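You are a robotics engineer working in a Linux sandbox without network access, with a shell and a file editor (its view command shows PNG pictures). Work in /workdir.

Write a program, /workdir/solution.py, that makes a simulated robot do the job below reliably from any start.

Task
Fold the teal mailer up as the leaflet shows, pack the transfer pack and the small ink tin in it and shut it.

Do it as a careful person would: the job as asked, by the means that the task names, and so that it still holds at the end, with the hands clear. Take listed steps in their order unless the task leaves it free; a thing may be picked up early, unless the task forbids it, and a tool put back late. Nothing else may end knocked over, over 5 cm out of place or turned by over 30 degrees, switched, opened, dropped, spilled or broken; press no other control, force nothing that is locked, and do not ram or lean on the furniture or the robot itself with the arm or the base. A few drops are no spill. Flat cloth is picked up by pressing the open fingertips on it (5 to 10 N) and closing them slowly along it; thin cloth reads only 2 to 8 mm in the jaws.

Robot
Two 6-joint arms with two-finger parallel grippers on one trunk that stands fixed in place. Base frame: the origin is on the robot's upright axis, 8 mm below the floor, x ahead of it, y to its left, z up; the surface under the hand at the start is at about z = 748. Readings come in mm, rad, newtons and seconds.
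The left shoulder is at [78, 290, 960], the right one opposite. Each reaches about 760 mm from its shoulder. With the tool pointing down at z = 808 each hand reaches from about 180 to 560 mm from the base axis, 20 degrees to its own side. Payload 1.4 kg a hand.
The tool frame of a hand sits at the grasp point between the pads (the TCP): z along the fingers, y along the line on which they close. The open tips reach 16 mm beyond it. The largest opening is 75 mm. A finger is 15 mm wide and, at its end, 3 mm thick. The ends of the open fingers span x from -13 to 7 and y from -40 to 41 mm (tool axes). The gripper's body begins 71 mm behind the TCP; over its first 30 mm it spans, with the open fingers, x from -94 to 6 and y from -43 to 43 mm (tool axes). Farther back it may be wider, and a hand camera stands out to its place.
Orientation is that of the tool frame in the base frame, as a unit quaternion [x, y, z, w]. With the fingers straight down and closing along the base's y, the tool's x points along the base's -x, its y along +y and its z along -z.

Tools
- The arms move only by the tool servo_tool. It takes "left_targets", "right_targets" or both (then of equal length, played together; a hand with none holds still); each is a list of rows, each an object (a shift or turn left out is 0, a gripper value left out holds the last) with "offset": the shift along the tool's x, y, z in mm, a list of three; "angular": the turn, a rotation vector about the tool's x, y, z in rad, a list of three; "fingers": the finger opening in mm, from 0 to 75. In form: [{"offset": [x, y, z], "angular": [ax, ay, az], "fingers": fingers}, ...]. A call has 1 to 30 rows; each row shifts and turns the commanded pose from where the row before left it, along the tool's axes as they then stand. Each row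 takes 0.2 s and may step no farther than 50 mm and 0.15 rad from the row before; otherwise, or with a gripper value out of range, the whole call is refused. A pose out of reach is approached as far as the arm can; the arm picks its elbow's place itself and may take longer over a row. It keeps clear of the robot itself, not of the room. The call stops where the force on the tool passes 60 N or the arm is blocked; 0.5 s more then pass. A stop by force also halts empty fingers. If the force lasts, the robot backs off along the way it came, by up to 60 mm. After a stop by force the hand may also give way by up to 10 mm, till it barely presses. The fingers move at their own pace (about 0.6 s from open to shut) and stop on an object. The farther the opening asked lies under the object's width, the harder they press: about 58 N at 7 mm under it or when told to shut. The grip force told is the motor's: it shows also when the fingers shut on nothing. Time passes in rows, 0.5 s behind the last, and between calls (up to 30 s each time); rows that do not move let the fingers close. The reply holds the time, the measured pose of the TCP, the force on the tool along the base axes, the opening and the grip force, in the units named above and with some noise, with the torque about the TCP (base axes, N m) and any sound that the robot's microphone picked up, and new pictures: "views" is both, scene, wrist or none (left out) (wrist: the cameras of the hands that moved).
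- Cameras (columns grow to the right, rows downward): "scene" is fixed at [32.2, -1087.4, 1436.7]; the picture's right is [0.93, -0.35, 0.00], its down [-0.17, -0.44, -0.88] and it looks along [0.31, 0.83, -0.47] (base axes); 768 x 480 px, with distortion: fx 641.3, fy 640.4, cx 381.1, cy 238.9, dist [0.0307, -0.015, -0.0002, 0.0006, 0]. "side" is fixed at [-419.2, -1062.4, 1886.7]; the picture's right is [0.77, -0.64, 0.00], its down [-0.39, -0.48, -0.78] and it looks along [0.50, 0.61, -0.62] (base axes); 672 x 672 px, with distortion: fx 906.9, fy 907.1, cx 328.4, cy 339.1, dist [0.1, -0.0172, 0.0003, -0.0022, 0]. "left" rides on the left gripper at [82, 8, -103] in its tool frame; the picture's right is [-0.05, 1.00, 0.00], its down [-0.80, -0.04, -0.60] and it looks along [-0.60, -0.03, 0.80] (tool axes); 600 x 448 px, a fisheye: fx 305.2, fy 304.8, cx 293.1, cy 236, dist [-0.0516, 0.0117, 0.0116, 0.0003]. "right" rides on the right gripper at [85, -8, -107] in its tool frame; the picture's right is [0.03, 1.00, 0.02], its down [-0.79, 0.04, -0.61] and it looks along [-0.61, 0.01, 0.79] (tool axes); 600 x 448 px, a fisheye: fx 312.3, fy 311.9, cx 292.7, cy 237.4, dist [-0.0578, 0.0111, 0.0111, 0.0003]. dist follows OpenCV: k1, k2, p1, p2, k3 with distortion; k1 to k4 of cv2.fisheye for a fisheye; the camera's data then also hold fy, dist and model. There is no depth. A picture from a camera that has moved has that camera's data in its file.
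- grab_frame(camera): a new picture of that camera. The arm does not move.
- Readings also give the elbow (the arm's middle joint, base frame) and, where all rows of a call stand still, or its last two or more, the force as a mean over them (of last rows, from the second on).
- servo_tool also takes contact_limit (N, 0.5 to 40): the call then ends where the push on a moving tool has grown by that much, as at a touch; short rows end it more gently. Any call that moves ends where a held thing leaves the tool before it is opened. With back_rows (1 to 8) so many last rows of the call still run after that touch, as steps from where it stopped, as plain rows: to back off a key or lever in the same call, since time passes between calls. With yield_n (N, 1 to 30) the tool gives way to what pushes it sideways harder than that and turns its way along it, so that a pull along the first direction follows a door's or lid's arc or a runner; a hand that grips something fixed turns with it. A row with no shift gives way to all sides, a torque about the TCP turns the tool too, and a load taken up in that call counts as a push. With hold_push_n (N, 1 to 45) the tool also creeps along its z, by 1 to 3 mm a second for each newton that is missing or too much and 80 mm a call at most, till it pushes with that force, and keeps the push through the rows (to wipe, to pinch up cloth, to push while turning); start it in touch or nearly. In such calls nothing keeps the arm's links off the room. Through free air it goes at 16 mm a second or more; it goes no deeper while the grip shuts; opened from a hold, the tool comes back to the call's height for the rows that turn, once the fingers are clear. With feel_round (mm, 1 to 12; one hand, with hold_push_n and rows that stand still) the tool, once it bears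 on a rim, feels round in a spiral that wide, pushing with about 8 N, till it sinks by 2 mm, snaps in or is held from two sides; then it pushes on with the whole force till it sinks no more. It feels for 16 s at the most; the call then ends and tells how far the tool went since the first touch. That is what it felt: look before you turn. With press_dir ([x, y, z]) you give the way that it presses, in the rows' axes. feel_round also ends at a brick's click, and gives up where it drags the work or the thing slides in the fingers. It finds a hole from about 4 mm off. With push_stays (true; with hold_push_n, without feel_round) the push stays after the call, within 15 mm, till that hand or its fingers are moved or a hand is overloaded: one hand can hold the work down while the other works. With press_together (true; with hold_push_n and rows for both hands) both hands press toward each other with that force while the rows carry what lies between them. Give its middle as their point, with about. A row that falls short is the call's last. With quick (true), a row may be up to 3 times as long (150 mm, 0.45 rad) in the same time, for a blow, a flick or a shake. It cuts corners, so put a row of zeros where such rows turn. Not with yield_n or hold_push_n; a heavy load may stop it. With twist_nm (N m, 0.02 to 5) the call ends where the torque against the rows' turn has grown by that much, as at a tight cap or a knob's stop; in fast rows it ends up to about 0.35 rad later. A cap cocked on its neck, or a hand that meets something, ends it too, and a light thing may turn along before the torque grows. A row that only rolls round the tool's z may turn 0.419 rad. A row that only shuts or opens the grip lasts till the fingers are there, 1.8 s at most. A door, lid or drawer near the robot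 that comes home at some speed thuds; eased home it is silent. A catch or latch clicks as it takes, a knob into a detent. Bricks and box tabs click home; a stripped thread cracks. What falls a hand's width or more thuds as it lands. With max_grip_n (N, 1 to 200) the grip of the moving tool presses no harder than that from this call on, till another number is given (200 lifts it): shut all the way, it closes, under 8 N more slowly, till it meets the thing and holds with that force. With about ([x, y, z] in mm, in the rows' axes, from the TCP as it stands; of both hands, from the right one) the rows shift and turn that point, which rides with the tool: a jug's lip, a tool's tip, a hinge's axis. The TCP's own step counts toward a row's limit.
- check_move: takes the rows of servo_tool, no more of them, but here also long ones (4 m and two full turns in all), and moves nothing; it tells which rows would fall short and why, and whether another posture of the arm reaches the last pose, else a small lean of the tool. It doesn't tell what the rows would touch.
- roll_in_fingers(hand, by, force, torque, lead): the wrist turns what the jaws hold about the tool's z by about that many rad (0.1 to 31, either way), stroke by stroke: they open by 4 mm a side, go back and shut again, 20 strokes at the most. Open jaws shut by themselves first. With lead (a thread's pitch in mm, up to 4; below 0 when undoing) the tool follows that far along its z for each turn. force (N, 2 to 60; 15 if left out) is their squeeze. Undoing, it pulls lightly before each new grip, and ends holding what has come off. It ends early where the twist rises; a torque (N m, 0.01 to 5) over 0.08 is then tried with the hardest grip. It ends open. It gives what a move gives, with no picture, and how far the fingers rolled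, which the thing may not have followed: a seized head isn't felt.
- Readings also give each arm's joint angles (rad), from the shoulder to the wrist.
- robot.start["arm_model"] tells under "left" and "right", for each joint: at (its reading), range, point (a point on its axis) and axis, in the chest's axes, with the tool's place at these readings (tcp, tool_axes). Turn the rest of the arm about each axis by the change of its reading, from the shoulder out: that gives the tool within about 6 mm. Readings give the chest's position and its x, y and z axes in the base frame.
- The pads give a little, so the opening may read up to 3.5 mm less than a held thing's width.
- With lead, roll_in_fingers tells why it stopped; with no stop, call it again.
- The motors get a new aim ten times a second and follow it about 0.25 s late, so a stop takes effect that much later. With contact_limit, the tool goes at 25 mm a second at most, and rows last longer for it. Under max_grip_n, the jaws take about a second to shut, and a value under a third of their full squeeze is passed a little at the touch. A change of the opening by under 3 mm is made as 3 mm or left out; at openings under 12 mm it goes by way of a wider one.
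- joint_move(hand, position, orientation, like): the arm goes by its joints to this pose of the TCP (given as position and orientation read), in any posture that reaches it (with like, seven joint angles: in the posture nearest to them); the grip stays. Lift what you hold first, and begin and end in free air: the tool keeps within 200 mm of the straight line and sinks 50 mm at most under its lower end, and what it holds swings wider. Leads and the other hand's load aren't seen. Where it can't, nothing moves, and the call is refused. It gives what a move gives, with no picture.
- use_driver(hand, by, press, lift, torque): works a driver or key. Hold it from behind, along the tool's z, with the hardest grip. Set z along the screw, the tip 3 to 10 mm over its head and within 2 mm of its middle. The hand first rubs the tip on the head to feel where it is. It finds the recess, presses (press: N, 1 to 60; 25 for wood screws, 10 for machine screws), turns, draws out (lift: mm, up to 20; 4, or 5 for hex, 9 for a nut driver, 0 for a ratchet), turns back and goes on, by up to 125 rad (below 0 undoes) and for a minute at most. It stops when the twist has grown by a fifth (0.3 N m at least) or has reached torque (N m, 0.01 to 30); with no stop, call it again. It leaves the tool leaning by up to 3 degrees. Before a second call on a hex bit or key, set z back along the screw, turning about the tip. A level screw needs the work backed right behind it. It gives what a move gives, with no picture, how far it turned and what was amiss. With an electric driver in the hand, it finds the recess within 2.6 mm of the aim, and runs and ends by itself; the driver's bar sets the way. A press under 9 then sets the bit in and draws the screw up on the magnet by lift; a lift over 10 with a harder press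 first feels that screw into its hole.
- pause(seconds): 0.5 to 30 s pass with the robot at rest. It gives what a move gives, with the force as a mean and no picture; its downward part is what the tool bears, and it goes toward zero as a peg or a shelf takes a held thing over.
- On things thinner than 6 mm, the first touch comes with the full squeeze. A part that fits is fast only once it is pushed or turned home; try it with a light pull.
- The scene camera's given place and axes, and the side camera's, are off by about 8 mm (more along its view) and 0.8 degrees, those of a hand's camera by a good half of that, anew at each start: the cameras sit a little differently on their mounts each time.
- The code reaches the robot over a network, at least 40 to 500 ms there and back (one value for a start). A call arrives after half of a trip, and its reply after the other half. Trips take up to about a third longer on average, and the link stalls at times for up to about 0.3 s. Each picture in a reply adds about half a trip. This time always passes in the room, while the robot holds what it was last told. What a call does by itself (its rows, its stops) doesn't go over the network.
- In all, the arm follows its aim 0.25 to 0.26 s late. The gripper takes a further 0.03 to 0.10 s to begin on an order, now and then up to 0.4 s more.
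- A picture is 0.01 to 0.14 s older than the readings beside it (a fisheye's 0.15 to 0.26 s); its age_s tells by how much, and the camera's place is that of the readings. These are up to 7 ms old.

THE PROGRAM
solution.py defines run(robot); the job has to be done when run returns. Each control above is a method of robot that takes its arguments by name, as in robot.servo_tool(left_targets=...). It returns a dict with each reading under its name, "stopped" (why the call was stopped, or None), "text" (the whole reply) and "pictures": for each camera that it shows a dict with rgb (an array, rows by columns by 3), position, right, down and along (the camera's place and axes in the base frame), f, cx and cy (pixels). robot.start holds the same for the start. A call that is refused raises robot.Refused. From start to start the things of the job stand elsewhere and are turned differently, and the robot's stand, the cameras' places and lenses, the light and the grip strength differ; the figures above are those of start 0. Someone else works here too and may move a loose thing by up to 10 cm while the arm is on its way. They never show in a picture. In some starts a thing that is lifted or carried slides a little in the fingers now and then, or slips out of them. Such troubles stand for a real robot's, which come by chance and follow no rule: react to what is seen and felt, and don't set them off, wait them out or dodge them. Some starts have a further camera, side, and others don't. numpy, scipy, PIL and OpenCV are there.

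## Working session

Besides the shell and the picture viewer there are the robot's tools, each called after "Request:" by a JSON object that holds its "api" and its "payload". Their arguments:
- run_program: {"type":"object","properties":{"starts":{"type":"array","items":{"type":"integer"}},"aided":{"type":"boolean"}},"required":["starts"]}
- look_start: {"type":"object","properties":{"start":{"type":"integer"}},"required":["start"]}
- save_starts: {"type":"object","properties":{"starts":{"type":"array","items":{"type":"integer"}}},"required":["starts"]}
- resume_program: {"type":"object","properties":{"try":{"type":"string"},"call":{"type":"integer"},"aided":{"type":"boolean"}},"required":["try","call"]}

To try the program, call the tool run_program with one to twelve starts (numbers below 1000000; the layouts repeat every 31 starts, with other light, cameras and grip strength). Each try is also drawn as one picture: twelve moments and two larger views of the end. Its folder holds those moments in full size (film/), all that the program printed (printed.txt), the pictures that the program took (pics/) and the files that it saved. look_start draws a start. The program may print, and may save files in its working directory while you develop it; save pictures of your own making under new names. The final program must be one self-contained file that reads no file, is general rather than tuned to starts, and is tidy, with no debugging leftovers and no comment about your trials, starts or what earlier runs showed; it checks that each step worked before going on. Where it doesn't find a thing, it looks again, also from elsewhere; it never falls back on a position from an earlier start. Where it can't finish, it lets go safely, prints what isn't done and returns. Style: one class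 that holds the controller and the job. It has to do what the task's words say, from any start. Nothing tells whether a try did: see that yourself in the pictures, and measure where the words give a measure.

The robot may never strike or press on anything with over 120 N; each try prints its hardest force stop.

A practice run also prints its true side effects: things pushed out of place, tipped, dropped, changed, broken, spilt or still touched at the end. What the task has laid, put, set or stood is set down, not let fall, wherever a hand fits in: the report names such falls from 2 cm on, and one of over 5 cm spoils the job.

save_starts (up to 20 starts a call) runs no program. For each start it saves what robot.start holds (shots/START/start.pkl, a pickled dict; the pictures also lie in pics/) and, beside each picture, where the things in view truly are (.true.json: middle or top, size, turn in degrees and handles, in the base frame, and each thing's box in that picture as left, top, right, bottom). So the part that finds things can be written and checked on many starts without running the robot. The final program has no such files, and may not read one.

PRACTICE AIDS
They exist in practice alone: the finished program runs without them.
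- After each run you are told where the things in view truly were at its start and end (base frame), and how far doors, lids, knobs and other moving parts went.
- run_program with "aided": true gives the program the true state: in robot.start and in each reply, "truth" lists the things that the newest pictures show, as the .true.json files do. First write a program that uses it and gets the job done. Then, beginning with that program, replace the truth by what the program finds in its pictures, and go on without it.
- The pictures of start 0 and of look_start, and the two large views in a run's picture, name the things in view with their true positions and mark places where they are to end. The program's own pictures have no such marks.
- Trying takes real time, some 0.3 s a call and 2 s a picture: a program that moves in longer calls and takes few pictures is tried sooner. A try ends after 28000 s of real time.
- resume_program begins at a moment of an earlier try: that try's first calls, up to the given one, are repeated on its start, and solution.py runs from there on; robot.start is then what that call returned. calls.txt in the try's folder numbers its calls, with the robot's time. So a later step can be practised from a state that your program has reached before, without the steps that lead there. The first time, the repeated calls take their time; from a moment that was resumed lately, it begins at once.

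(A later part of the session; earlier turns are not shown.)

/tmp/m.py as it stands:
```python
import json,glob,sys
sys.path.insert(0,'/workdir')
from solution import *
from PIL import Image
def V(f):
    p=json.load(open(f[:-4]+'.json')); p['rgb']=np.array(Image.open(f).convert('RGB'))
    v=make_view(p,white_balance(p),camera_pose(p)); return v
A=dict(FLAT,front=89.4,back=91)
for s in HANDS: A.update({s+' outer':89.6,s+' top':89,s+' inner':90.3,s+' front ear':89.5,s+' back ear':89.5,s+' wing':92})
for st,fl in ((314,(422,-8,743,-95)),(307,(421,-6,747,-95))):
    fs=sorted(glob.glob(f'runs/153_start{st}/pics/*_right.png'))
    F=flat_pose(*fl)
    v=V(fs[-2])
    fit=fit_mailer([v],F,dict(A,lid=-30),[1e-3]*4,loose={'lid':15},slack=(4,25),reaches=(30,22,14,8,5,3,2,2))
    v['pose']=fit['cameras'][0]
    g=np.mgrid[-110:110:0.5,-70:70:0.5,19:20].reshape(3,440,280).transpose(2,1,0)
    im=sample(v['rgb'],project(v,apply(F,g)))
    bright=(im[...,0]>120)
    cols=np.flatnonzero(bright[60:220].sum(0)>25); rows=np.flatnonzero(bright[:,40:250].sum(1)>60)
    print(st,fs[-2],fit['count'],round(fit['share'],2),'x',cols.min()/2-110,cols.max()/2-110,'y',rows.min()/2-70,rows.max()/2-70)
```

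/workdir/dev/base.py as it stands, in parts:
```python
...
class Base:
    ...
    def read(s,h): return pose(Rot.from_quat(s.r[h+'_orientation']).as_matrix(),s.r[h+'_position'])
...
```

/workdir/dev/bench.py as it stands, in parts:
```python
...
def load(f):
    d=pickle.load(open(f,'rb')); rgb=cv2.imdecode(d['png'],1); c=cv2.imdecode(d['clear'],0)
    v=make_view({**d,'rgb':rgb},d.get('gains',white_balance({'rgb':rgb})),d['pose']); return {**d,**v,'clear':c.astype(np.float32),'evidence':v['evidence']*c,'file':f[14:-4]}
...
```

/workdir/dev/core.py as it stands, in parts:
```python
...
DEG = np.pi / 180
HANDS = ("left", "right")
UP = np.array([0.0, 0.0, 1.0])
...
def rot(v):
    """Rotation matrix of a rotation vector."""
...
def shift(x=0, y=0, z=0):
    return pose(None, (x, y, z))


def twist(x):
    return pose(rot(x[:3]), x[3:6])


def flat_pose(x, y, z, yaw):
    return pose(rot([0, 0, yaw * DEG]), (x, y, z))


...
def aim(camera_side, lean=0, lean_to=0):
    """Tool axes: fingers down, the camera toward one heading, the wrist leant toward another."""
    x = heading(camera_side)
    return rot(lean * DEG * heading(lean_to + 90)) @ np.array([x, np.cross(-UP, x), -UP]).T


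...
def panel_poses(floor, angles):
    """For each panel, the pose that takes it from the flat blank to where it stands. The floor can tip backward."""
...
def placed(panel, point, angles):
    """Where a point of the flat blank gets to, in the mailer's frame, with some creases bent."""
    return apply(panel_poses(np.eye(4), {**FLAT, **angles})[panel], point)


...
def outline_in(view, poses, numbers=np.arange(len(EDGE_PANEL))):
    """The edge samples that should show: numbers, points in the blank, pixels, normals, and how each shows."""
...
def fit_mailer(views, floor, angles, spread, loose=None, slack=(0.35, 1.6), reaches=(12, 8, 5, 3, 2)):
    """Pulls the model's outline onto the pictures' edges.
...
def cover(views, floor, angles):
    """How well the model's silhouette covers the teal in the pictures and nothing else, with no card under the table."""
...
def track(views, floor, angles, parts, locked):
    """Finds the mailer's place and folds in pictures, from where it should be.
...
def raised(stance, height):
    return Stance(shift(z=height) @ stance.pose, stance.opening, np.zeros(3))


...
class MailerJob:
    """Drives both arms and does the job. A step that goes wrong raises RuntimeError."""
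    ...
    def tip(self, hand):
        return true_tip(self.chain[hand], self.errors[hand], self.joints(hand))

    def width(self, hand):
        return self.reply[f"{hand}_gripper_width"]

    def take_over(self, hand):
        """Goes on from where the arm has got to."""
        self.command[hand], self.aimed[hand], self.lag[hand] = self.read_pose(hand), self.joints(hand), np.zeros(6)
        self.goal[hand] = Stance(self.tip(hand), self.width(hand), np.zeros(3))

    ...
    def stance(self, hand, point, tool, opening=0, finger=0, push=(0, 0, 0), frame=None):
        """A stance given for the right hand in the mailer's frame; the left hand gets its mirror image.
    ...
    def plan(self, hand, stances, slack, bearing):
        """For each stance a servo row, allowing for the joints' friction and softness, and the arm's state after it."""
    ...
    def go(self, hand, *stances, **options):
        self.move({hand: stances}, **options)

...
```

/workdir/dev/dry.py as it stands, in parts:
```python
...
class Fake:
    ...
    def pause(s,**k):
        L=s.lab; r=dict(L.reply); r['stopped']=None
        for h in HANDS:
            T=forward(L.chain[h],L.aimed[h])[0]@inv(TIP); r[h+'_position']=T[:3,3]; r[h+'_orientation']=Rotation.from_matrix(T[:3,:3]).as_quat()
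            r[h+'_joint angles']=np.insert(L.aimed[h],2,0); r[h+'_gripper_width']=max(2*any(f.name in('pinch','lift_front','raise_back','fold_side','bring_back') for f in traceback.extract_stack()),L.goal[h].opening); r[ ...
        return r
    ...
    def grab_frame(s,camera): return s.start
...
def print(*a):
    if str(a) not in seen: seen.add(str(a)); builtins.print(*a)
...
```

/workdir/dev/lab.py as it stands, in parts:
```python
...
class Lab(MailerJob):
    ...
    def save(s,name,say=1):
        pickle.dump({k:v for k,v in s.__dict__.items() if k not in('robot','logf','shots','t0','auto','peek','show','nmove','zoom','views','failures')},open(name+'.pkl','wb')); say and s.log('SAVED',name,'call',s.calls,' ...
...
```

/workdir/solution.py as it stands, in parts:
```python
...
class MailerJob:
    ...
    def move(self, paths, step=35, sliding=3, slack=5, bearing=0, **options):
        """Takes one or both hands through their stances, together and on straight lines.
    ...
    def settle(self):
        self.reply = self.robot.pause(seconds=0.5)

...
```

View /workdir/runs/154_start314/film.png

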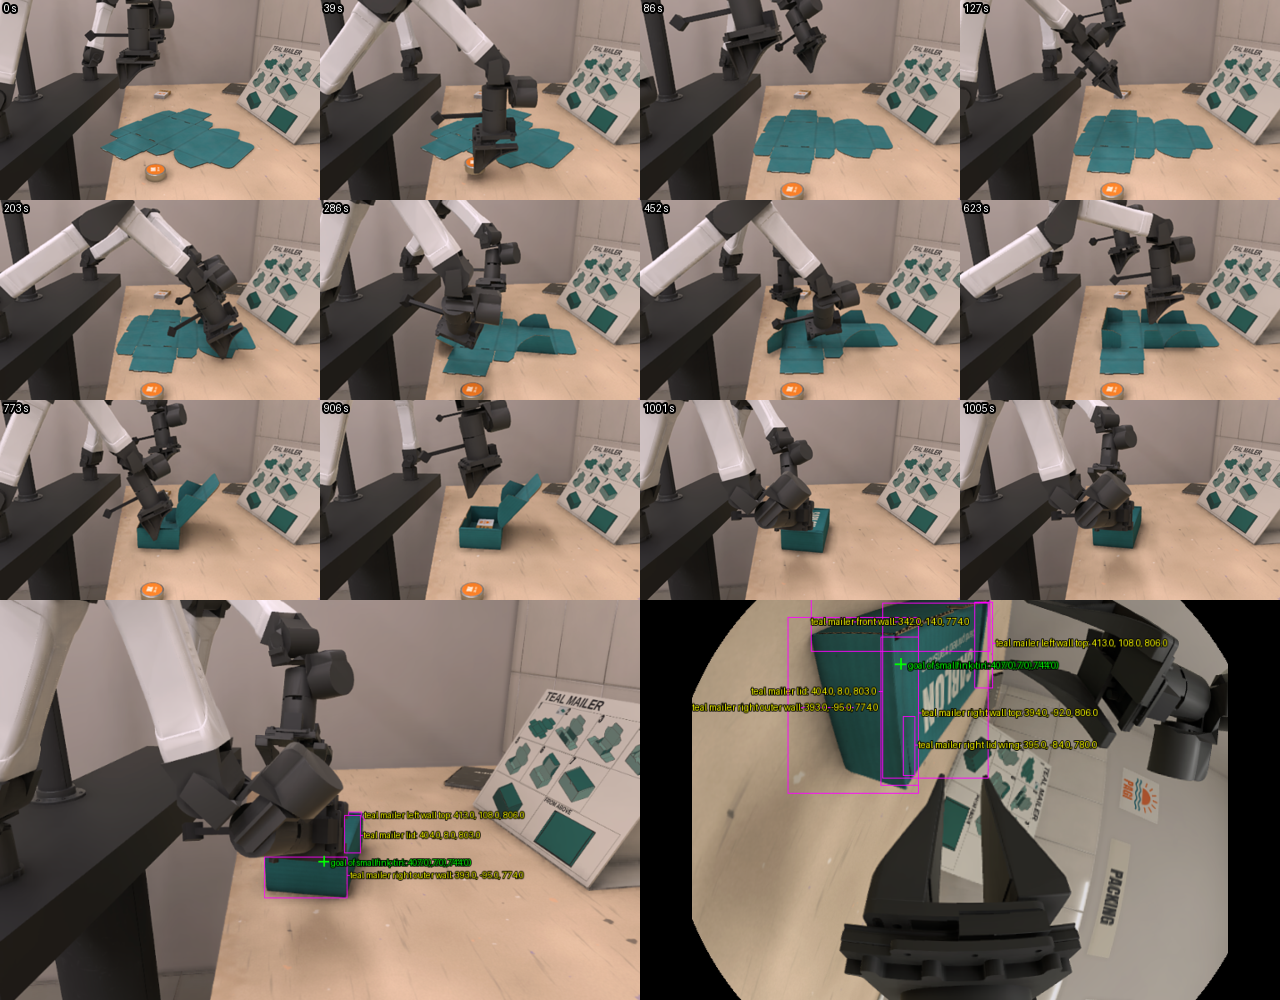

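```bash
cd /workdir; cat > dev/probe_lid.py <<'E'
def run(robot):
    def show(tag,r):
        t=robot.grab_frame(camera="scene").get("truth") or []
        keep=[(x['name'][12:],x['centre'],x.get('now')) for x in t if x['name'].endswith(('mailer lid','flap','lid wing'))]
        print(tag,r['left_position'],r['right_position'],r.get('heard'),keep)
    show('start',robot.start)
    for s in (1,3,10):
        show(s,robot.pause(seconds=s))
E
cp dev/probe_lid.py solution.py; python3 - <<'E'
from PIL import Image
a=Image.open('/workdir/runs/154_start314/pics/632_scene.png').crop((300,170,480,320)).resize((720,600),Image.LANCZOS)
b=Image.open('/workdir/runs/153_start314/pics/635_left.png').crop((60,70,312,280)).resize((720,600),Image.LANCZOS)
im=Image.new('RGB',(1440,600)); im.paste(a,(0,0)); im.paste(b,(720,0)); im.save('/workdir/v/c.png')
E
sed -n 1140,1171p dev/core.py; grep -n "def let_go" -A12 dev/core.py
```

```text
                return self.spot(self.views[-2:])
        raise RuntimeError("the flat mailer was lost from sight")

    def search(self, name):
        for lookout in LOOKOUTS:
            try:
                self.look_out(*lookout)
            except self.failures as trouble:
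                self.recover(trouble)
            self.spot([self.view(hand) for hand in HANDS])
            if name in self.things:
                return
        raise RuntimeError(f"the {name} wasn't found")

    def overview(self, hand, parts=()):
        """The stance for looking at the mailer; nearer to the robot where that takes in a part that is to be seen."""
        near = self.angles["front"] < 38 and any("front" in part for part in parts)
        return self.stance(hand, (150, -20 - 40 * near, 175), aim(-65, 12 - 8 * near, -60))

    def look(self, *hands, at=(), earlier=()):
        """Measures the mailer from above with one hand's camera, or with both after letting go of it."""
        if not hands:
            self.let_go()
        self.move({hand: [self.overview(hand, at)] for hand in hands or HANDS}, 45, slack=60)
        self.measure(hands or HANDS, at, earlier)

    def look_at_side(self, hand):
        """Measures a side wall with the camera on its side, from straight above it and from outside."""
        self.go(hand, self.stance(hand, (112, 10, 170), aim(-105, 12, -80)), step=45, slack=60)
        self.settle()
        self.look(hand, at=[f"{hand} wall"], earlier=[self.view(hand)])

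1463:    def let_go(self, hands=HANDS):
1464-        for hand in hands:
1465-            if self.goal[hand].opening == 0 and self.width(hand) > 1:
1466-                self.withdraw(hand)
1467-            elif self.goal[hand].push.any():
1468-                back = drawn_back(self.goal[hand], 25)
1469-                self.go(hand, pushing(self.goal[hand], 0), back, raised(back, 55), slack=60)
1470-
1471-    def shortfall(self, hand):
1472-        """The force that it takes to keep the fingertips as far from their goal as they are."""
1473-        tip, points, axes = forward(self.chain[hand], self.aimed[hand])
1474-        lever = np.cross(axes, tip[:3, 3] - points)
1475-        return np.linalg.solve(lever.T @ (lever / STIFFNESS[:, None]), (self.goal[hand].pose - self.tip(hand))[:3, 3])
```

Request:
{"api": "resume_program", "payload": {"try": "153_start314", "call": 575, "aided": true}}

```text
start 314: the program ran to its end; ended at 1017 s after 7 calls; force stops 0; side effects: none; picture: runs/155_start314/film.png
truly, at the start (base frame, mm): teal mailer middle [416.0, 43.0, 743.0], turned -126.0 degrees; transfer pack middle [372.0, 454.0, 751.0], turned 76.0 degrees; teal mailer inside top [419.0, 40.0, 744.0], turned -126.0 degrees; small ink tin middle [420.0, -245.0, 751.0], turned 98.0 degrees; teal mailer right wall top middle [317.0, -95.0, 743.0], turned to 0.0 degrees (shut 90.0, open 0.0); teal mailer right outer wall middle [337.0, -67.0, 743.0], turned to 0.0 degrees (shut 90.0, open 0.0); teal mailer right inner wall middle [297.0, -123.0, 743.0], turned to 0.0 degrees (shut 90.0, open 0.0); teal mailer right back ear middle [416.0, -114.0, 743.0], turned to 0.0 degrees (shut 90.0, open 0.0); teal mailer right front ear middle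 [267.0, -7.0, 743.0], turned to -0.0 degrees (shut 90.0, open 0.0); teal mailer right lid wing middle [499.0, -159.0, 743.0], turned to 0.0 degrees (shut 90.0, open 0.0); teal mailer back wall middle [491.0, -12.0, 743.0], turned to -0.0 degrees (shut 90.0, open 0.0); teal mailer front wall middle [340.0, 97.0, 743.0], turned to 0.0 degrees (shut 90.0, open 0.0); teal mailer lid middle [566.0, -65.0, 743.0], turned to -0.0 degrees (shut 90.0, open 0.0); teal mailer left outer wall middle [494.0, 152.0, 743.0], turned to 0.0 degrees (shut 90.0, open 0.0); teal mailer left back ear middle [564.0, 93.0, 743.0], turned to 0.0 degrees (shut 90.0, open 0.0); teal mailer left front ear middle [415.0, 200.0, 743.0], turned to -0.0 degrees (shut 90.0, open 0.0)
truly, at the end (base frame, mm): teal mailer middle [422.0, -8.0, 743.0], turned -95.0 degrees; transfer pack middle [424.0, 24.0, 754.0], turned -96.0 degrees; teal mailer inside top [426.0, -8.0, 744.0], turned -95.0 degrees; small ink tin middle [418.0, -64.0, 754.0], turned 172.0 degrees; teal mailer right wall top middle [413.0, -108.0, 806.0], turned to 88.6 degrees (shut 90.0, open 0.0); teal mailer right lid wing middle [412.0, -100.0, 788.0], turned to 89.1 degrees (shut 90.0, open 0.0); teal mailer right outer wall middle [413.0, -111.0, 774.0], turned to 89.6 degrees (shut 90.0, open 0.0); teal mailer right inner wall middle [414.0, -104.0, 775.0], turned to 90.8 degrees (shut 90.0, open 0.0); teal mailer lid middle [423.0, -8.0, 811.0], turned to 83.7 degrees (shut 90.0, open 0.0); teal mailer tuck flap middle [364.0, -3.0, 789.0], turned to 95.2 degrees (shut 90.0, open 0.0); teal mailer front wall middle [361.0, -2.0, 774.0], turned to 89.4 degrees (shut 90.0, open 0.0); teal mailer back wall middle [483.0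, -13.0, 774.0], turned to 90.9 degrees (shut 90.0, open 0.0); teal mailer left wall top middle [431.0, 92.0, 806.0], turned to 89.3 degrees (shut 90.0, open 0.0); teal mailer left lid wing middle [428.0, 82.0, 788.0], turned to 95.2 degrees (shut 90.0, open 0.0); teal mailer left outer wall middle [432.0, 95.0, 774.0], turned to 89.6 degrees (shut 90.0, open 0.0)
truly, parts that move: teal mailer right wall top turns from 90 (shut) to 0 (open) degrees: 0 at the start, 0 to 88.6 on the way, 88.6 at the end; teal mailer right outer wall turns from 90 (shut) to 0 (open) degrees: 0 at the start, 0 to 89.6 on the way, 89.6 at the end; teal mailer right inner wall turns from 90 (shut) to 0 (open) degrees: 0 at the start, 0 to 90.8 on the way, 90.8 at the end; teal mailer right back ear turns from 90 (shut) to 0 (open) degrees: 0 at the start, 0 to 0 on the way, 0 at the end; teal mailer right front ear turns from 90 (shut) to 0 (open) degrees: -0 at the start, -0 to -0 on the way, -0 at the end; teal mailer right lid wing turns from 90 (shut) to 0 (open) degrees: 0 at the start, 0 to 89.1 on the way, 89.1 at the end; teal mailer back wall turns from 90 (shut) to 0 (open) degrees: -0 at the start, -0 to 90.9 on the way, 90.9 at the end; teal mailer front wall turns from 90 (shut) to 0 (open) degrees: 0 at the start, 0 to 89.4 on the way, 89.4 at the end
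start [367.2, 39.1, 985.5] [397.9, -131.7, 860.4] None [('right lid wing', [412.0, -100.0, 788.0], 89.1), ('lid', [423.0, -8.0, 811.0], 83.7), ('tuck flap', [364.0, -3.0, 789.0], 95.2), ('left lid wing', [428.0, 82.0, 788.0], 95.2)]
1 [367.3, 39.1, 985.6] [397.9, -131.7, 860.4] None [('right lid wing', [412.0, -100.0, 788.0], 89.1), ('lid', [423.0, -8.0, 811.0], 83.7), ('tuck flap', [364.0, -3.0, 789.0], 95.2), ('left lid wing', [428.0, 82.0, 788.0], 95.2)]
3 [367.3, 39.1, 985.6] [397.9, -131.7, 860.4] None [('right lid wing', [412.0, -100.0, 788.0], 89.1), ('lid', [423.0, -8.0, 811.0], 83.7), ('tuck flap', [364.0, -3.0, 789.0], 95.2), ('left lid wing', [428.0, 82.0, 788.0], 95.2)]
10 [367.3, 39.1, 985.6] [397.9, -131.7, 860.4] None [('right lid wing', [412.0, -100.0, 788.0], 89.1), ('lid', [423.0, -8.0, 811.0], 83.7), ('tuck flap', [364.0, -3.0, 789.0], 95.2), ('left lid wing', [428.0, 82.0, 788.0], 95.2)]
```

```bash
cd /workdir; cp dev/core.py solution.py
```

```text
(no output)
```

Request:
{"api": "save_starts", "payload": {"starts": [314]}}

```text
shots/314: start.pkl, pics/000_scene.true.json, pics/000_right.true.json, pics/000_left.true.json, pics/000_side.true.json
```

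```bash
cd /workdir; cat > dev/probe_lid2.py <<'E'
import sys,pickle; sys.path.insert(0,'/workdir/dev')
from core import *
class P:
    def __init__(s,r): s.r=r; s.start=pickle.load(open('/workdir/shots/314/start.pkl','rb'))
    def __getattr__(s,k): return getattr(s.r,k)
def setup(robot):
    s=MailerJob(P(robot)); s.reply=robot.start
    for h in HANDS: s.take_over(h)
    s.floor=flat_pose(422,-8,743,-95); hand='left'
    def at(lid, lean, opening, down=0, y=205, x=20):
        tool = rot([lean * DEG, 0, 0]) @ aim(0, 30, 0)
        return s.stance(hand, placed("lid", (x, y, -2), {"back": 90, "lid": lid}) - 3 * tool[:, 2], tool, opening, -1, -down * UP)
    s.floor=shift(*((s.tip(hand)-at(90,5,64).pose)[:3,3]+(0,0,5)))@s.floor
    st=s.plan(hand,[at(90,5,64,d) for d in (4,8,12,12)],5,0)[-1][1]
    s.aimed[hand], s.lag[hand], s.command[hand], s.goal[hand]=st
    def show(tag):
        r=s.reply
        t=robot.grab_frame(camera="scene").get("truth") or []
        keep=[(x['name'][12:16],x['centre'][:2] if x['name'].endswith('lid') else '',x.get('now')) for x in t if x['name'].endswith(('mailer lid','flap','back wall'))]
        print(tag,r['left_position'],r['left_contact_force'],r.get('heard') or '',keep)
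    return s,at,show
def run(robot):
    s,at,show=setup(robot); hand='left'
    print(s.floor[:3,3].round(),s.width(hand))
    for d in (6,0): s.go(hand,at(90,5,64,d)); show(d)
    robot.grab_frame(camera='left')
    for z in (8,20,50): s.go(hand,raised(at(90,5,64),z)); show(z)
E
cp dev/probe_lid2.py solution.py
```

```text
(no output)
```

Request:
{"api": "resume_program", "payload": {"try": "153_start314", "call": 574, "aided": true}}

```text
start 314: the program ran to its end; ended at 1003 s after 11 calls; force stops 0; side effects: none; picture: runs/157_start314/film.png
truly, at the start (base frame, mm): teal mailer middle [416.0, 43.0, 743.0], turned -126.0 degrees; transfer pack middle [372.0, 454.0, 751.0], turned 76.0 degrees; teal mailer inside top [419.0, 40.0, 744.0], turned -126.0 degrees; small ink tin middle [420.0, -245.0, 751.0], turned 98.0 degrees; teal mailer right wall top middle [317.0, -95.0, 743.0], turned to 0.0 degrees (shut 90.0, open 0.0); teal mailer right outer wall middle [337.0, -67.0, 743.0], turned to 0.0 degrees (shut 90.0, open 0.0); teal mailer right inner wall middle [297.0, -123.0, 743.0], turned to 0.0 degrees (shut 90.0, open 0.0); teal mailer right back ear middle [416.0, -114.0, 743.0], turned to 0.0 degrees (shut 90.0, open 0.0); teal mailer right front ear middle [267.0, -7.0, 743.0], turned to -0.0 degrees (shut 90.0, open 0.0); teal mailer right lid wing middle [499.0, -159.0, 743.0], turned to 0.0 degrees (shut 90.0, open 0.0); teal mailer back wall middle [491.0, -12.0, 743.0], turned to -0.0 degrees (shut 90.0, open 0.0); teal mailer front wall middle [340.0, 97.0, 743.0], turned to 0.0 degrees (shut 90.0, open 0.0); teal mailer lid middle [566.0, -65.0, 743.0], turned to -0.0 degrees (shut 90.0, open 0.0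); teal mailer left outer wall middle [494.0, 152.0, 743.0], turned to 0.0 degrees (shut 90.0, open 0.0); teal mailer left back ear middle [564.0, 93.0, 743.0], turned to 0.0 degrees (shut 90.0, open 0.0); teal mailer left front ear middle [415.0, 200.0, 743.0], turned to -0.0 degrees (shut 90.0, open 0.0)
truly, at the end (base frame, mm): teal mailer middle [424.0, -8.0, 743.0], turned -95.0 degrees; transfer pack middle [425.0, 24.0, 754.0], turned -96.0 degrees; teal mailer right wall top middle [414.0, -108.0, 806.0], turned to 88.6 degrees (shut 90.0, open 0.0); teal mailer lid middle [424.0, -8.0, 807.0], turned to 87.9 degrees (shut 90.0, open 0.0); teal mailer right lid wing middle [414.0, -100.0, 784.0], turned to 89.1 degrees (shut 90.0, open 0.0); teal mailer tuck flap middle [365.0, -3.0, 780.0], turned to 91.7 degrees (shut 90.0, open 0.0); teal mailer right outer wall middle [414.0, -111.0, 774.0], turned to 89.6 degrees (shut 90.0, open 0.0); teal mailer front wall middle [362.0, -2.0, 774.0], turned to 89.4 degrees (shut 90.0, open 0.0); teal mailer left wall top middle [433.0, 92.0, 806.0], turned to 89.3 degrees (shut 90.0, open 0.0); teal mailer left lid wing middle [431.0, 82.0, 784.0], turned to 95.2 degrees (shut 90.0, open 0.0); teal mailer left outer wall middle [433.0, 95.0, 774.0], turned to 89.6 degrees (shut 90.0, open 0.0); teal mailer back wall middle [484.0, -14.0, 774.0], turned to 90.9 degrees (shut 90.0, open 0.0)
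truly, parts that move: teal mailer right wall top turns from 90 (shut) to 0 (open) degrees: 0 at the start, 0 to 88.6 on the way, 88.6 at the end; teal mailer right outer wall turns from 90 (shut) to 0 (open) degrees: 0 at the start, 0 to 89.6 on the way, 89.6 at the end; teal mailer right inner wall turns from 90 (shut) to 0 (open) degrees: 0 at the start, 0 to 90.8 on the way, 90.8 at the end; teal mailer right back ear turns from 90 (shut) to 0 (open) degrees: 0 at the start, 0 to 0 on the way, 0 at the end; teal mailer right front ear turns from 90 (shut) to 0 (open) degrees: -0 at the start, -0 to -0 on the way, -0 at the end; teal mailer right lid wing turns from 90 (shut) to 0 (open) degrees: 0 at the start, 0 to 89.1 on the way, 89.1 at the end; teal mailer back wall turns from 90 (shut) to 0 (open) degrees: -0 at the start, -0 to 90.9 on the way, 90.9 at the end; teal mailer front wall turns from 90 (shut) to 0 (open) degrees: 0 at the start, 0 to 89.4 on the way, 89.4 at the end
[418.  14. 728.] 63.3
6 [375.5, 41.6, 809.9] [-0.5, 0.4, 4.1]  [('tuck', '', 88.3), ('lid', [424.0, -8.0], 91.3), ('back', '', 90.9)]
0 [381.7, 39.2, 815.1] [-1.2, 0.6, -0.4]  [('tuck', '', 91.7), ('lid', [424.0, -8.0], 87.9), ('back', '', 90.9)]
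8 [380.1, 39.4, 818.1] [-2.4, 0.9, -1.2]  [('tuck', '', 91.7), ('lid', [424.0, -8.0], 87.9), ('back', '', 90.9)]
20 [382.1, 38.3, 830.3] [0.2, 0.3, -3.0]  [('lid', [424.0, -8.0], 87.9), ('tuck', '', 91.7), ('back', '', 90.9)]
50 [384.2, 38.4, 863.0] [-0.1, -0.2, -2.9]  [('lid', [424.0, -8.0], 87.9), ('tuck', '', 91.7), ('back', '', 90.9)]
```

```bash
cd /workdir; cp dev/core.py solution.py
```

```text
(no output)
```

```bash
cd /workdir; ls runs/157_start314/pics/*.png; python3 - <<'E'
from PIL import Image
import glob
fs=sorted(glob.glob('/workdir/runs/157_start314/pics/*_left.png'))
a=Image.open(fs[0]).crop((120,60,480,360)).resize((720,600),Image.LANCZOS)
b=Image.open('/workdir/runs/153_start314/pics/635_left.png').crop((60,70,312,280)).resize((720,600),Image.LANCZOS)
im=Image.new('RGB',(1440,600)); im.paste(a,(0,0)); im.paste(b,(720,0)); im.save('/workdir/v/c.png')
E
```

```text
runs/157_start314/pics/634_scene.png
runs/157_start314/pics/636_scene.png
runs/157_start314/pics/637_left.png
runs/157_start314/pics/639_scene.png
runs/157_start314/pics/641_scene.png
runs/157_start314/pics/643_scene.png
```

View /workdir/v/c.png

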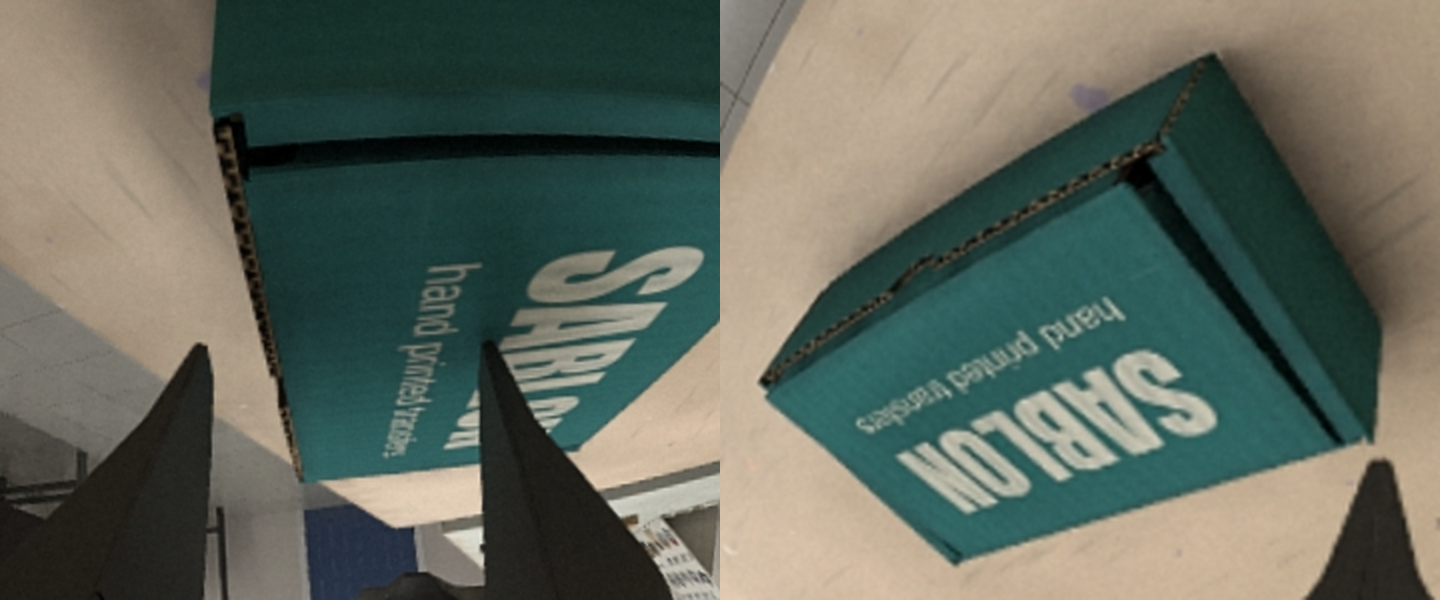

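```bash
cd /workdir; python3 - <<'E'
s=open('dev/probe_lid2.py').read().split('def run')[0].replace("r['left_position'],r['left_contact_force'],","").replace(",'flap','back wall'",",")
s+='''def run(robot):
    s,at,show=setup(robot); hand='left'
    for dy in (-8,0,6,-4,12,-8,-14,3,-8,-20,6,-12):
        off=at(90,5,64,y=205+dy)
        s.go(hand,off,raised(off,50),step=25); show(dy)
        s.go(hand,raised(at(82,5,64),10),at(82,5,64,4),*[at(90,5,64,d) for d in (4,8,12,12)],step=10)
    s.go(hand,off,raised(off,50),step=25)
'''
open('solution.py','w').write(s)
E
```

```text
(no output)
```

Request:
{"api": "resume_program", "payload": {"try": "153_start314", "call": 574, "aided": true}}

```text
start 314: the program ran to its end; ended at 1066 s after 37 calls; force stops 0; side effects: none; picture: runs/158_start314/film.png
truly, at the start (base frame, mm): teal mailer middle [416.0, 43.0, 743.0], turned -126.0 degrees; transfer pack middle [372.0, 454.0, 751.0], turned 76.0 degrees; teal mailer inside top [419.0, 40.0, 744.0], turned -126.0 degrees; small ink tin middle [420.0, -245.0, 751.0], turned 98.0 degrees; teal mailer right wall top middle [317.0, -95.0, 743.0], turned to 0.0 degrees (shut 90.0, open 0.0); teal mailer right outer wall middle [337.0, -67.0, 743.0], turned to 0.0 degrees (shut 90.0, open 0.0); teal mailer right inner wall middle [297.0, -123.0, 743.0], turned to 0.0 degrees (shut 90.0, open 0.0); teal mailer right back ear middle [416.0, -114.0, 743.0], turned to 0.0 degrees (shut 90.0, open 0.0); teal mailer right front ear middle [267.0, -7.0, 743.0], turned to -0.0 degrees (shut 90.0, open 0.0); teal mailer right lid wing middle [499.0, -159.0, 743.0], turned to 0.0 degrees (shut 90.0, open 0.0); teal mailer back wall middle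 [491.0, -12.0, 743.0], turned to -0.0 degrees (shut 90.0, open 0.0); teal mailer front wall middle [340.0, 97.0, 743.0], turned to 0.0 degrees (shut 90.0, open 0.0); teal mailer lid middle [566.0, -65.0, 743.0], turned to -0.0 degrees (shut 90.0, open 0.0); teal mailer left outer wall middle [494.0, 152.0, 743.0], turned to 0.0 degrees (shut 90.0, open 0.0); teal mailer left back ear middle [564.0, 93.0, 743.0], turned to 0.0 degrees (shut 90.0, open 0.0); teal mailer left front ear middle [415.0, 200.0, 743.0], turned to -0.0 degrees (shut 90.0, open 0.0)
truly, at the end (base frame, mm): teal mailer middle [483.0, -48.0, 743.0], turned -100.0 degrees; transfer pack middle [485.0, -15.0, 754.0], turned -100.0 degrees; teal mailer inside top [487.0, -48.0, 744.0], turned -100.0 degrees; small ink tin middle [473.0, -104.0, 754.0], turned 167.0 degrees; teal mailer right wall top middle [465.0, -146.0, 806.0], turned to 88.6 degrees (shut 90.0, open 0.0); teal mailer right lid wing middle [467.0, -139.0, 780.0], turned to 89.1 degrees (shut 90.0, open 0.0); teal mailer front wall middle [422.0, -37.0, 774.0], turned to 89.7 degrees (shut 90.0, open 0.0); teal mailer tuck flap middle [425.0, -37.0, 774.0], turned to 88.4 degrees (shut 90.0, open 0.0); teal mailer right inner wall middle [466.0, -143.0, 775.0], turned to 90.8 degrees (shut 90.0, open 0.0); teal mailer right outer wall middle [465.0, -150.0, 774.0], turned to 89.6 degrees (shut 90.0, open 0.0); teal mailer left wall top middle [501.0, 51.0, 806.0], turned to 89.3 degrees (shut 90.0, open 0.0); teal mailer lid middle [484.0, -48.0, 804.0], turned to 91.2 degrees (shut 90.0, open 0.0); teal mailer left lid wing middle [500.0, 41.0, 780.0], turned to 95.2 degrees (shut 90.0, open 0.0); teal mailer left inner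 wall middle [500.0, 47.0, 775.0], turned to 90.0 degrees (shut 90.0, open 0.0); teal mailer left outer wall middle [502.0, 54.0, 774.0], turned to 89.6 degrees (shut 90.0, open 0.0); teal mailer back wall middle [543.0, -59.0, 774.0], turned to 90.7 degrees (shut 90.0, open 0.0)
truly, parts that move: teal mailer right wall top turns from 90 (shut) to 0 (open) degrees: 0 at the start, 0 to 88.6 on the way, 88.6 at the end; teal mailer right outer wall turns from 90 (shut) to 0 (open) degrees: 0 at the start, 0 to 89.6 on the way, 89.6 at the end; teal mailer right inner wall turns from 90 (shut) to 0 (open) degrees: 0 at the start, 0 to 90.8 on the way, 90.8 at the end; teal mailer right back ear turns from 90 (shut) to 0 (open) degrees: 0 at the start, 0 to 0 on the way, 0 at the end; teal mailer right front ear turns from 90 (shut) to 0 (open) degrees: -0 at the start, -0 to -0 on the way, -0 at the end; teal mailer right lid wing turns from 90 (shut) to 0 (open) degrees: 0 at the start, 0 to 89.1 on the way, 89.1 at the end; teal mailer back wall turns from 90 (shut) to 0 (open) degrees: -0 at the start, -0 to 90.9 on the way, 90.7 at the end; teal mailer front wall turns from 90 (shut) to 0 (open) degrees: 0 at the start, 0 to 89.7 on the way, 89.7 at the end
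-8  [('lid', [434.0, -14.0], 83.7)]
0  [('lid', [436.0, -16.0], 90.7)]
6  [('lid', [441.0, -20.0], 91.5)]
-4  [('lid', [450.0, -27.0], 91.5)]
12  [('lid', [455.0, -32.0], 91.5)]
-8  [('lid', [467.0, -40.0], 91.5)]
-14  [('lid', [478.0, -45.0], 91.3)]
3  [('lid', [478.0, -45.0], 91.3)]
-8  [('lid', [478.0, -45.0], 91.3)]
-20  [('lid', [484.0, -48.0], 91.2)]
6  [('lid', [484.0, -48.0], 91.2)]
-12  [('lid', [484.0, -48.0], 91.2)]
```

```bash
cd /workdir; cp solution.py dev/probe_lid3.py; cp dev/core.py solution.py
```

```text
(no output)
```

```bash
cd /workdir; python3 - <<'E'
s=open('dev/probe_lid3.py').read().split('def run')[0]
s+='''def side(s,robot):
    s.floor=flat_pose(424,-8,743,-95)
    tool = rot([0, 70 * DEG, 0]) @ aim(-90, 20, -90)
    s.move({h:[s.stance(h,(175,-10,150),tool),s.stance(h,(160,-10,80),tool)] for h in HANDS},slack=40)
    s.settle()
    for h in HANDS: robot.grab_frame(camera=h)
def run(robot):
    s,at,show=setup(robot); hand='left'
    if HOLD: s.reply=robot.pause(seconds=HOLD)
    off=at(90,5,64)
    s.go(hand,off,raised(off,50),raised(off,170),step=25); show(HOLD)
    side(s,robot); show('end')
'''
open('dev/probe_lid4.py','w').write(s)
open('solution.py','w').write('HOLD=0\n'+s)
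E
```

```text
(no output)
```

Request:
{"api": "resume_program", "payload": {"try": "153_start314", "call": 574, "aided": true}}

```text
start 314: the program ran to its end; ended at 1007 s after 7 calls; force stops 0; side effects: none; picture: runs/159_start314/film.png
truly, at the start (base frame, mm): teal mailer middle [416.0, 43.0, 743.0], turned -126.0 degrees; transfer pack middle [372.0, 454.0, 751.0], turned 76.0 degrees; teal mailer inside top [419.0, 40.0, 744.0], turned -126.0 degrees; small ink tin middle [420.0, -245.0, 751.0], turned 98.0 degrees; teal mailer right wall top middle [317.0, -95.0, 743.0], turned to 0.0 degrees (shut 90.0, open 0.0); teal mailer right outer wall middle [337.0, -67.0, 743.0], turned to 0.0 degrees (shut 90.0, open 0.0); teal mailer right inner wall middle [297.0, -123.0, 743.0], turned to 0.0 degrees (shut 90.0, open 0.0); teal mailer right back ear middle [416.0, -114.0, 743.0], turned to 0.0 degrees (shut 90.0, open 0.0); teal mailer right front ear middle [267.0, -7.0, 743.0], turned to -0.0 degrees (shut 90.0, open 0.0); teal mailer right lid wing middle [499.0, -159.0, 743.0], turned to 0.0 degrees (shut 90.0, open 0.0); teal mailer back wall middle [491.0, -12.0, 743.0], turned to -0.0 degrees (shut 90.0, open 0.0); teal mailer front wall middle [340.0, 97.0, 743.0], turned to 0.0 degrees (shut 90.0, open 0.0); teal mailer lid middle [566.0, -65.0, 743.0], turned to -0.0 degrees (shut 90.0, open 0.0); teal mailer left outer wall middle [494.0, 152.0, 743.0], turned to 0.0 degrees (shut 90.0, open 0.0); teal mailer left back ear middle [564.0, 93.0, 743.0], turned to 0.0 degrees (shut 90.0, open 0.0); teal mailer left front ear middle [415.0, 200.0, 743.0], turned to -0.0 degrees (shut 90.0, open 0.0)
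truly, at the end (base frame, mm): teal mailer middle [423.0, -8.0, 743.0], turned -95.0 degrees; transfer pack middle [425.0, 25.0, 754.0], turned -96.0 degrees; teal mailer left wall top middle [433.0, 92.0, 806.0], turned to 89.3 degrees (shut 90.0, open 0.0); teal mailer left outer wall middle [433.0, 95.0, 774.0], turned to 89.6 degrees (shut 90.0, open 0.0); teal mailer right wall top middle [414.0, -108.0, 806.0], turned to 88.6 degrees (shut 90.0, open 0.0); teal mailer left lid wing middle [431.0, 82.0, 784.0], turned to 95.2 degrees (shut 90.0, open 0.0); teal mailer right outer wall middle [414.0, -111.0, 774.0], turned to 89.6 degrees (shut 90.0, open 0.0); teal mailer right lid wing middle [414.0, -100.0, 784.0], turned to 89.1 degrees (shut 90.0, open 0.0); teal mailer lid middle [424.0, -8.0, 807.0], turned to 87.6 degrees (shut 90.0, open 0.0); teal mailer tuck flap middle [365.0, -2.0, 781.0], turned to 91.9 degrees (shut 90.0, open 0.0); teal mailer front wall middle [362.0, -2.0, 774.0], turned to 89.4 degrees (shut 90.0, open 0.0); teal mailer back wall middle [484.0, -14.0, 774.0], turned to 90.9 degrees (shut 90.0, open 0.0); leaflet middle [868.0, 183.0, 874.0], turned -76.0 degrees
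truly, parts that move: teal mailer right wall top turns from 90 (shut) to 0 (open) degrees: 0 at the start, 0 to 88.6 on the way, 88.6 at the end; teal mailer right outer wall turns from 90 (shut) to 0 (open) degrees: 0 at the start, 0 to 89.6 on the way, 89.6 at the end; teal mailer right inner wall turns from 90 (shut) to 0 (open) degrees: 0 at the start, 0 to 90.8 on the way, 90.8 at the end; teal mailer right back ear turns from 90 (shut) to 0 (open) degrees: 0 at the start, 0 to 0 on the way, 0 at the end; teal mailer right front ear turns from 90 (shut) to 0 (open) degrees: -0 at the start, -0 to -0 on the way, -0 at the end; teal mailer right lid wing turns from 90 (shut) to 0 (open) degrees: 0 at the start, 0 to 89.1 on the way, 89.1 at the end; teal mailer back wall turns from 90 (shut) to 0 (open) degrees: -0 at the start, -0 to 90.9 on the way, 90.9 at the end; teal mailer front wall turns from 90 (shut) to 0 (open) degrees: 0 at the start, 0 to 89.4 on the way, 89.4 at the end
0  [('lid', [424.0, -8.0], 87.6)]
end  [('lid', [424.0, -8.0], 87.6)]
```

```bash
cd /workdir; (echo HOLD=10; cat dev/probe_lid4.py) > solution.py
```

```text
(no output)
```

Request:
{"api": "resume_program", "payload": {"try": "153_start314", "call": 574, "aided": true}}

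```text
start 314: the program ran to its end; ended at 1018 s after 8 calls; force stops 0; side effects: none; picture: runs/160_start314/film.png
truly, at the start (base frame, mm): teal mailer middle [416.0, 43.0, 743.0], turned -126.0 degrees; transfer pack middle [372.0, 454.0, 751.0], turned 76.0 degrees; teal mailer inside top [419.0, 40.0, 744.0], turned -126.0 degrees; small ink tin middle [420.0, -245.0, 751.0], turned 98.0 degrees; teal mailer right wall top middle [317.0, -95.0, 743.0], turned to 0.0 degrees (shut 90.0, open 0.0); teal mailer right outer wall middle [337.0, -67.0, 743.0], turned to 0.0 degrees (shut 90.0, open 0.0); teal mailer right inner wall middle [297.0, -123.0, 743.0], turned to 0.0 degrees (shut 90.0, open 0.0); teal mailer right back ear middle [416.0, -114.0, 743.0], turned to 0.0 degrees (shut 90.0, open 0.0); teal mailer right front ear middle [267.0, -7.0, 743.0], turned to -0.0 degrees (shut 90.0, open 0.0); teal mailer right lid wing middle [499.0, -159.0, 743.0], turned to 0.0 degrees (shut 90.0, open 0.0); teal mailer back wall middle [491.0, -12.0, 743.0], turned to -0.0 degrees (shut 90.0, open 0.0); teal mailer front wall middle [340.0, 97.0, 743.0], turned to 0.0 degrees (shut 90.0, open 0.0); teal mailer lid middle [566.0, -65.0, 743.0], turned to -0.0 degrees (shut 90.0, open 0.0); teal mailer left outer wall middle [494.0, 152.0, 743.0], turned to 0.0 degrees (shut 90.0, open 0.0); teal mailer left back ear middle [564.0, 93.0, 743.0], turned to 0.0 degrees (shut 90.0, open 0.0); teal mailer left front ear middle [415.0, 200.0, 743.0], turned to -0.0 degrees (shut 90.0, open 0.0)
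truly, at the end (base frame, mm): teal mailer left wall top middle [433.0, 92.0, 806.0], turned to 89.3 degrees (shut 90.0, open 0.0); teal mailer left outer wall middle [433.0, 95.0, 774.0], turned to 89.6 degrees (shut 90.0, open 0.0); teal mailer right wall top middle [414.0, -108.0, 806.0], turned to 88.6 degrees (shut 90.0, open 0.0); teal mailer left inner wall middle [432.0, 88.0, 775.0], turned to 90.0 degrees (shut 90.0, open 0.0); teal mailer right outer wall middle [414.0, -111.0, 774.0], turned to 89.6 degrees (shut 90.0, open 0.0); teal mailer right inner wall middle [414.0, -104.0, 775.0], turned to 90.8 degrees (shut 90.0, open 0.0); teal mailer right lid wing middle [415.0, -100.0, 780.0], turned to 89.1 degrees (shut 90.0, open 0.0); teal mailer lid middle [424.0, -8.0, 803.0], turned to 91.4 degrees (shut 90.0, open 0.0); teal mailer tuck flap middle [365.0, -2.0, 773.0], turned to 88.2 degrees (shut 90.0, open 0.0); teal mailer front wall middle [362.0, -2.0, 774.0], turned to 89.4 degrees (shut 90.0, open 0.0); teal mailer back wall middle [484.0, -13.0, 774.0], turned to 90.8 degrees (shut 90.0, open 0.0); leaflet middle [868.0, 183.0, 874.0], turned -76.0 degrees
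truly, parts that move: teal mailer right wall top turns from 90 (shut) to 0 (open) degrees: 0 at the start, 0 to 88.6 on the way, 88.6 at the end; teal mailer right outer wall turns from 90 (shut) to 0 (open) degrees: 0 at the start, 0 to 89.6 on the way, 89.6 at the end; teal mailer right inner wall turns from 90 (shut) to 0 (open) degrees: 0 at the start, 0 to 90.8 on the way, 90.8 at the end; teal mailer right back ear turns from 90 (shut) to 0 (open) degrees: 0 at the start, 0 to 0 on the way, 0 at the end; teal mailer right front ear turns from 90 (shut) to 0 (open) degrees: -0 at the start, -0 to -0 on the way, -0 at the end; teal mailer right lid wing turns from 90 (shut) to 0 (open) degrees: 0 at the start, 0 to 89.1 on the way, 89.1 at the end; teal mailer back wall turns from 90 (shut) to 0 (open) degrees: -0 at the start, -0 to 90.9 on the way, 90.8 at the end; teal mailer front wall turns from 90 (shut) to 0 (open) degrees: 0 at the start, 0 to 89.4 on the way, 89.4 at the end
10  [('lid', [424.0, -8.0], 91.4)]
end  [('lid', [424.0, -8.0], 91.4)]
```

```bash
cd /workdir; cp dev/core.py solution.py
```

```text
(no output)
```

```bash
cd /workdir; cat > /tmp/m3.py <<'E'
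exec(open('/tmp/m.py').read().split('for st,fl')[0])
rng=np.random.default_rng(0); ims=[]
locked={f'{h} {p}' for h in HANDS for p in ('outer','top','inner','front ear','back ear')}|{'front','back'}
for run,lid,tuck in (('159',87.6,91.9),('160',91.4,88.2)):
    F=flat_pose(423,-8,743,-95); ends=[]
    for h in HANDS:
        f=sorted(glob.glob(f'runs/{run}_start314/pics/*_{h}.png'))[-1]; e=V(f); T=dict(A,lid=lid,tuck=tuck)
        p0=e['pose']
        best=max((cover([{**e,'pose':shift(x,y,z)@p0}],F,T),x,y,z) for x in range(-24,25,8) for y in range(-32,33,8) for z in range(-24,25,8))
        e['pose']=shift(*best[1:])@p0
        f2=fit_mailer([e],F,T,[1e-3]*4,slack=(3,15),reaches=(14,10,8,5,3,2,2))
        e['pose']=f2['cameras'][0]; ends.append(e)
        im=np.array(Image.open(f).convert('RGB'))
        for u in outline_in(e,panel_poses(F,T))[2]: cv2.circle(im,tuple(int(round(x)) for x in u),1,(255,0,0),-1)
        ims.append(im)
    out=[]
    for k in range(6):
        vs=[{**e,'pose':e['pose']@twist(np.r_[rng.normal(0,0.4*DEG,3),rng.normal(0,2,3)])} for e in ends]
        t=track(vs,F@flat_pose(*rng.normal(0,4,2),0,rng.normal(0,1.5)),dict(A,lid=90,tuck=90),['lid'],locked)
        out.append((round(float(t['angles']['lid']),1),round(float(t['share']),2),int(t['count'])))
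    print(lid,out)
Image.fromarray(np.vstack([np.hstack(ims[:2]),np.hstack(ims[2:])])).save('v/d.png')
E
timeout 200 python3 /tmp/m3.py; grep -n "locked" dev/core.py
```

```text
87.6 [(89.8, 0.85, 293), (90.7, 0.8, 294), (90.6, 0.8, 288), (88.5, 0.85, 240), (89.5, 0.8, 268), (90.7, 0.79, 279)]
91.4 [(89.6, 0.94, 311), (90.9, 0.94, 295), (90.9, 0.94, 295), (90.3, 0.92, 308), (90.4, 0.93, 317), (91.1, 0.93, 292)]
669:def track(views, floor, angles, parts, locked):
672:    The named parts may be at any angle; the locked creases don't move.
675:        loose = {name: 2.5 for name, angle in bent.items() if abs(angle) > 4 and name not in locked}
699:    free = [part for part, (creases, _) in FOLD_CHOICES.items() if locked.isdisjoint(creases)]
856:        self.angles, self.locked, self.packed = dict(FLAT), set(), set()
1176:        fit = track(self.views, self.floor, self.angles, parts, self.locked)
1731:            if count < 3 and not self.locked:
1737:        """The creases that a locked side wall holds, and their angles."""
1748:        for side in HANDS if self.locked else [hand]:
1749:            if self.locked:
1753:        self.locked.update(self.squared(hand))
1767:        by_wall = f"{holder} outer" in self.locked
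1889:            if f"{hand} outer" in self.locked:
1951:        unrolled = [hand for hand in ("right", "left") if f"{hand} outer" not in self.locked]
```

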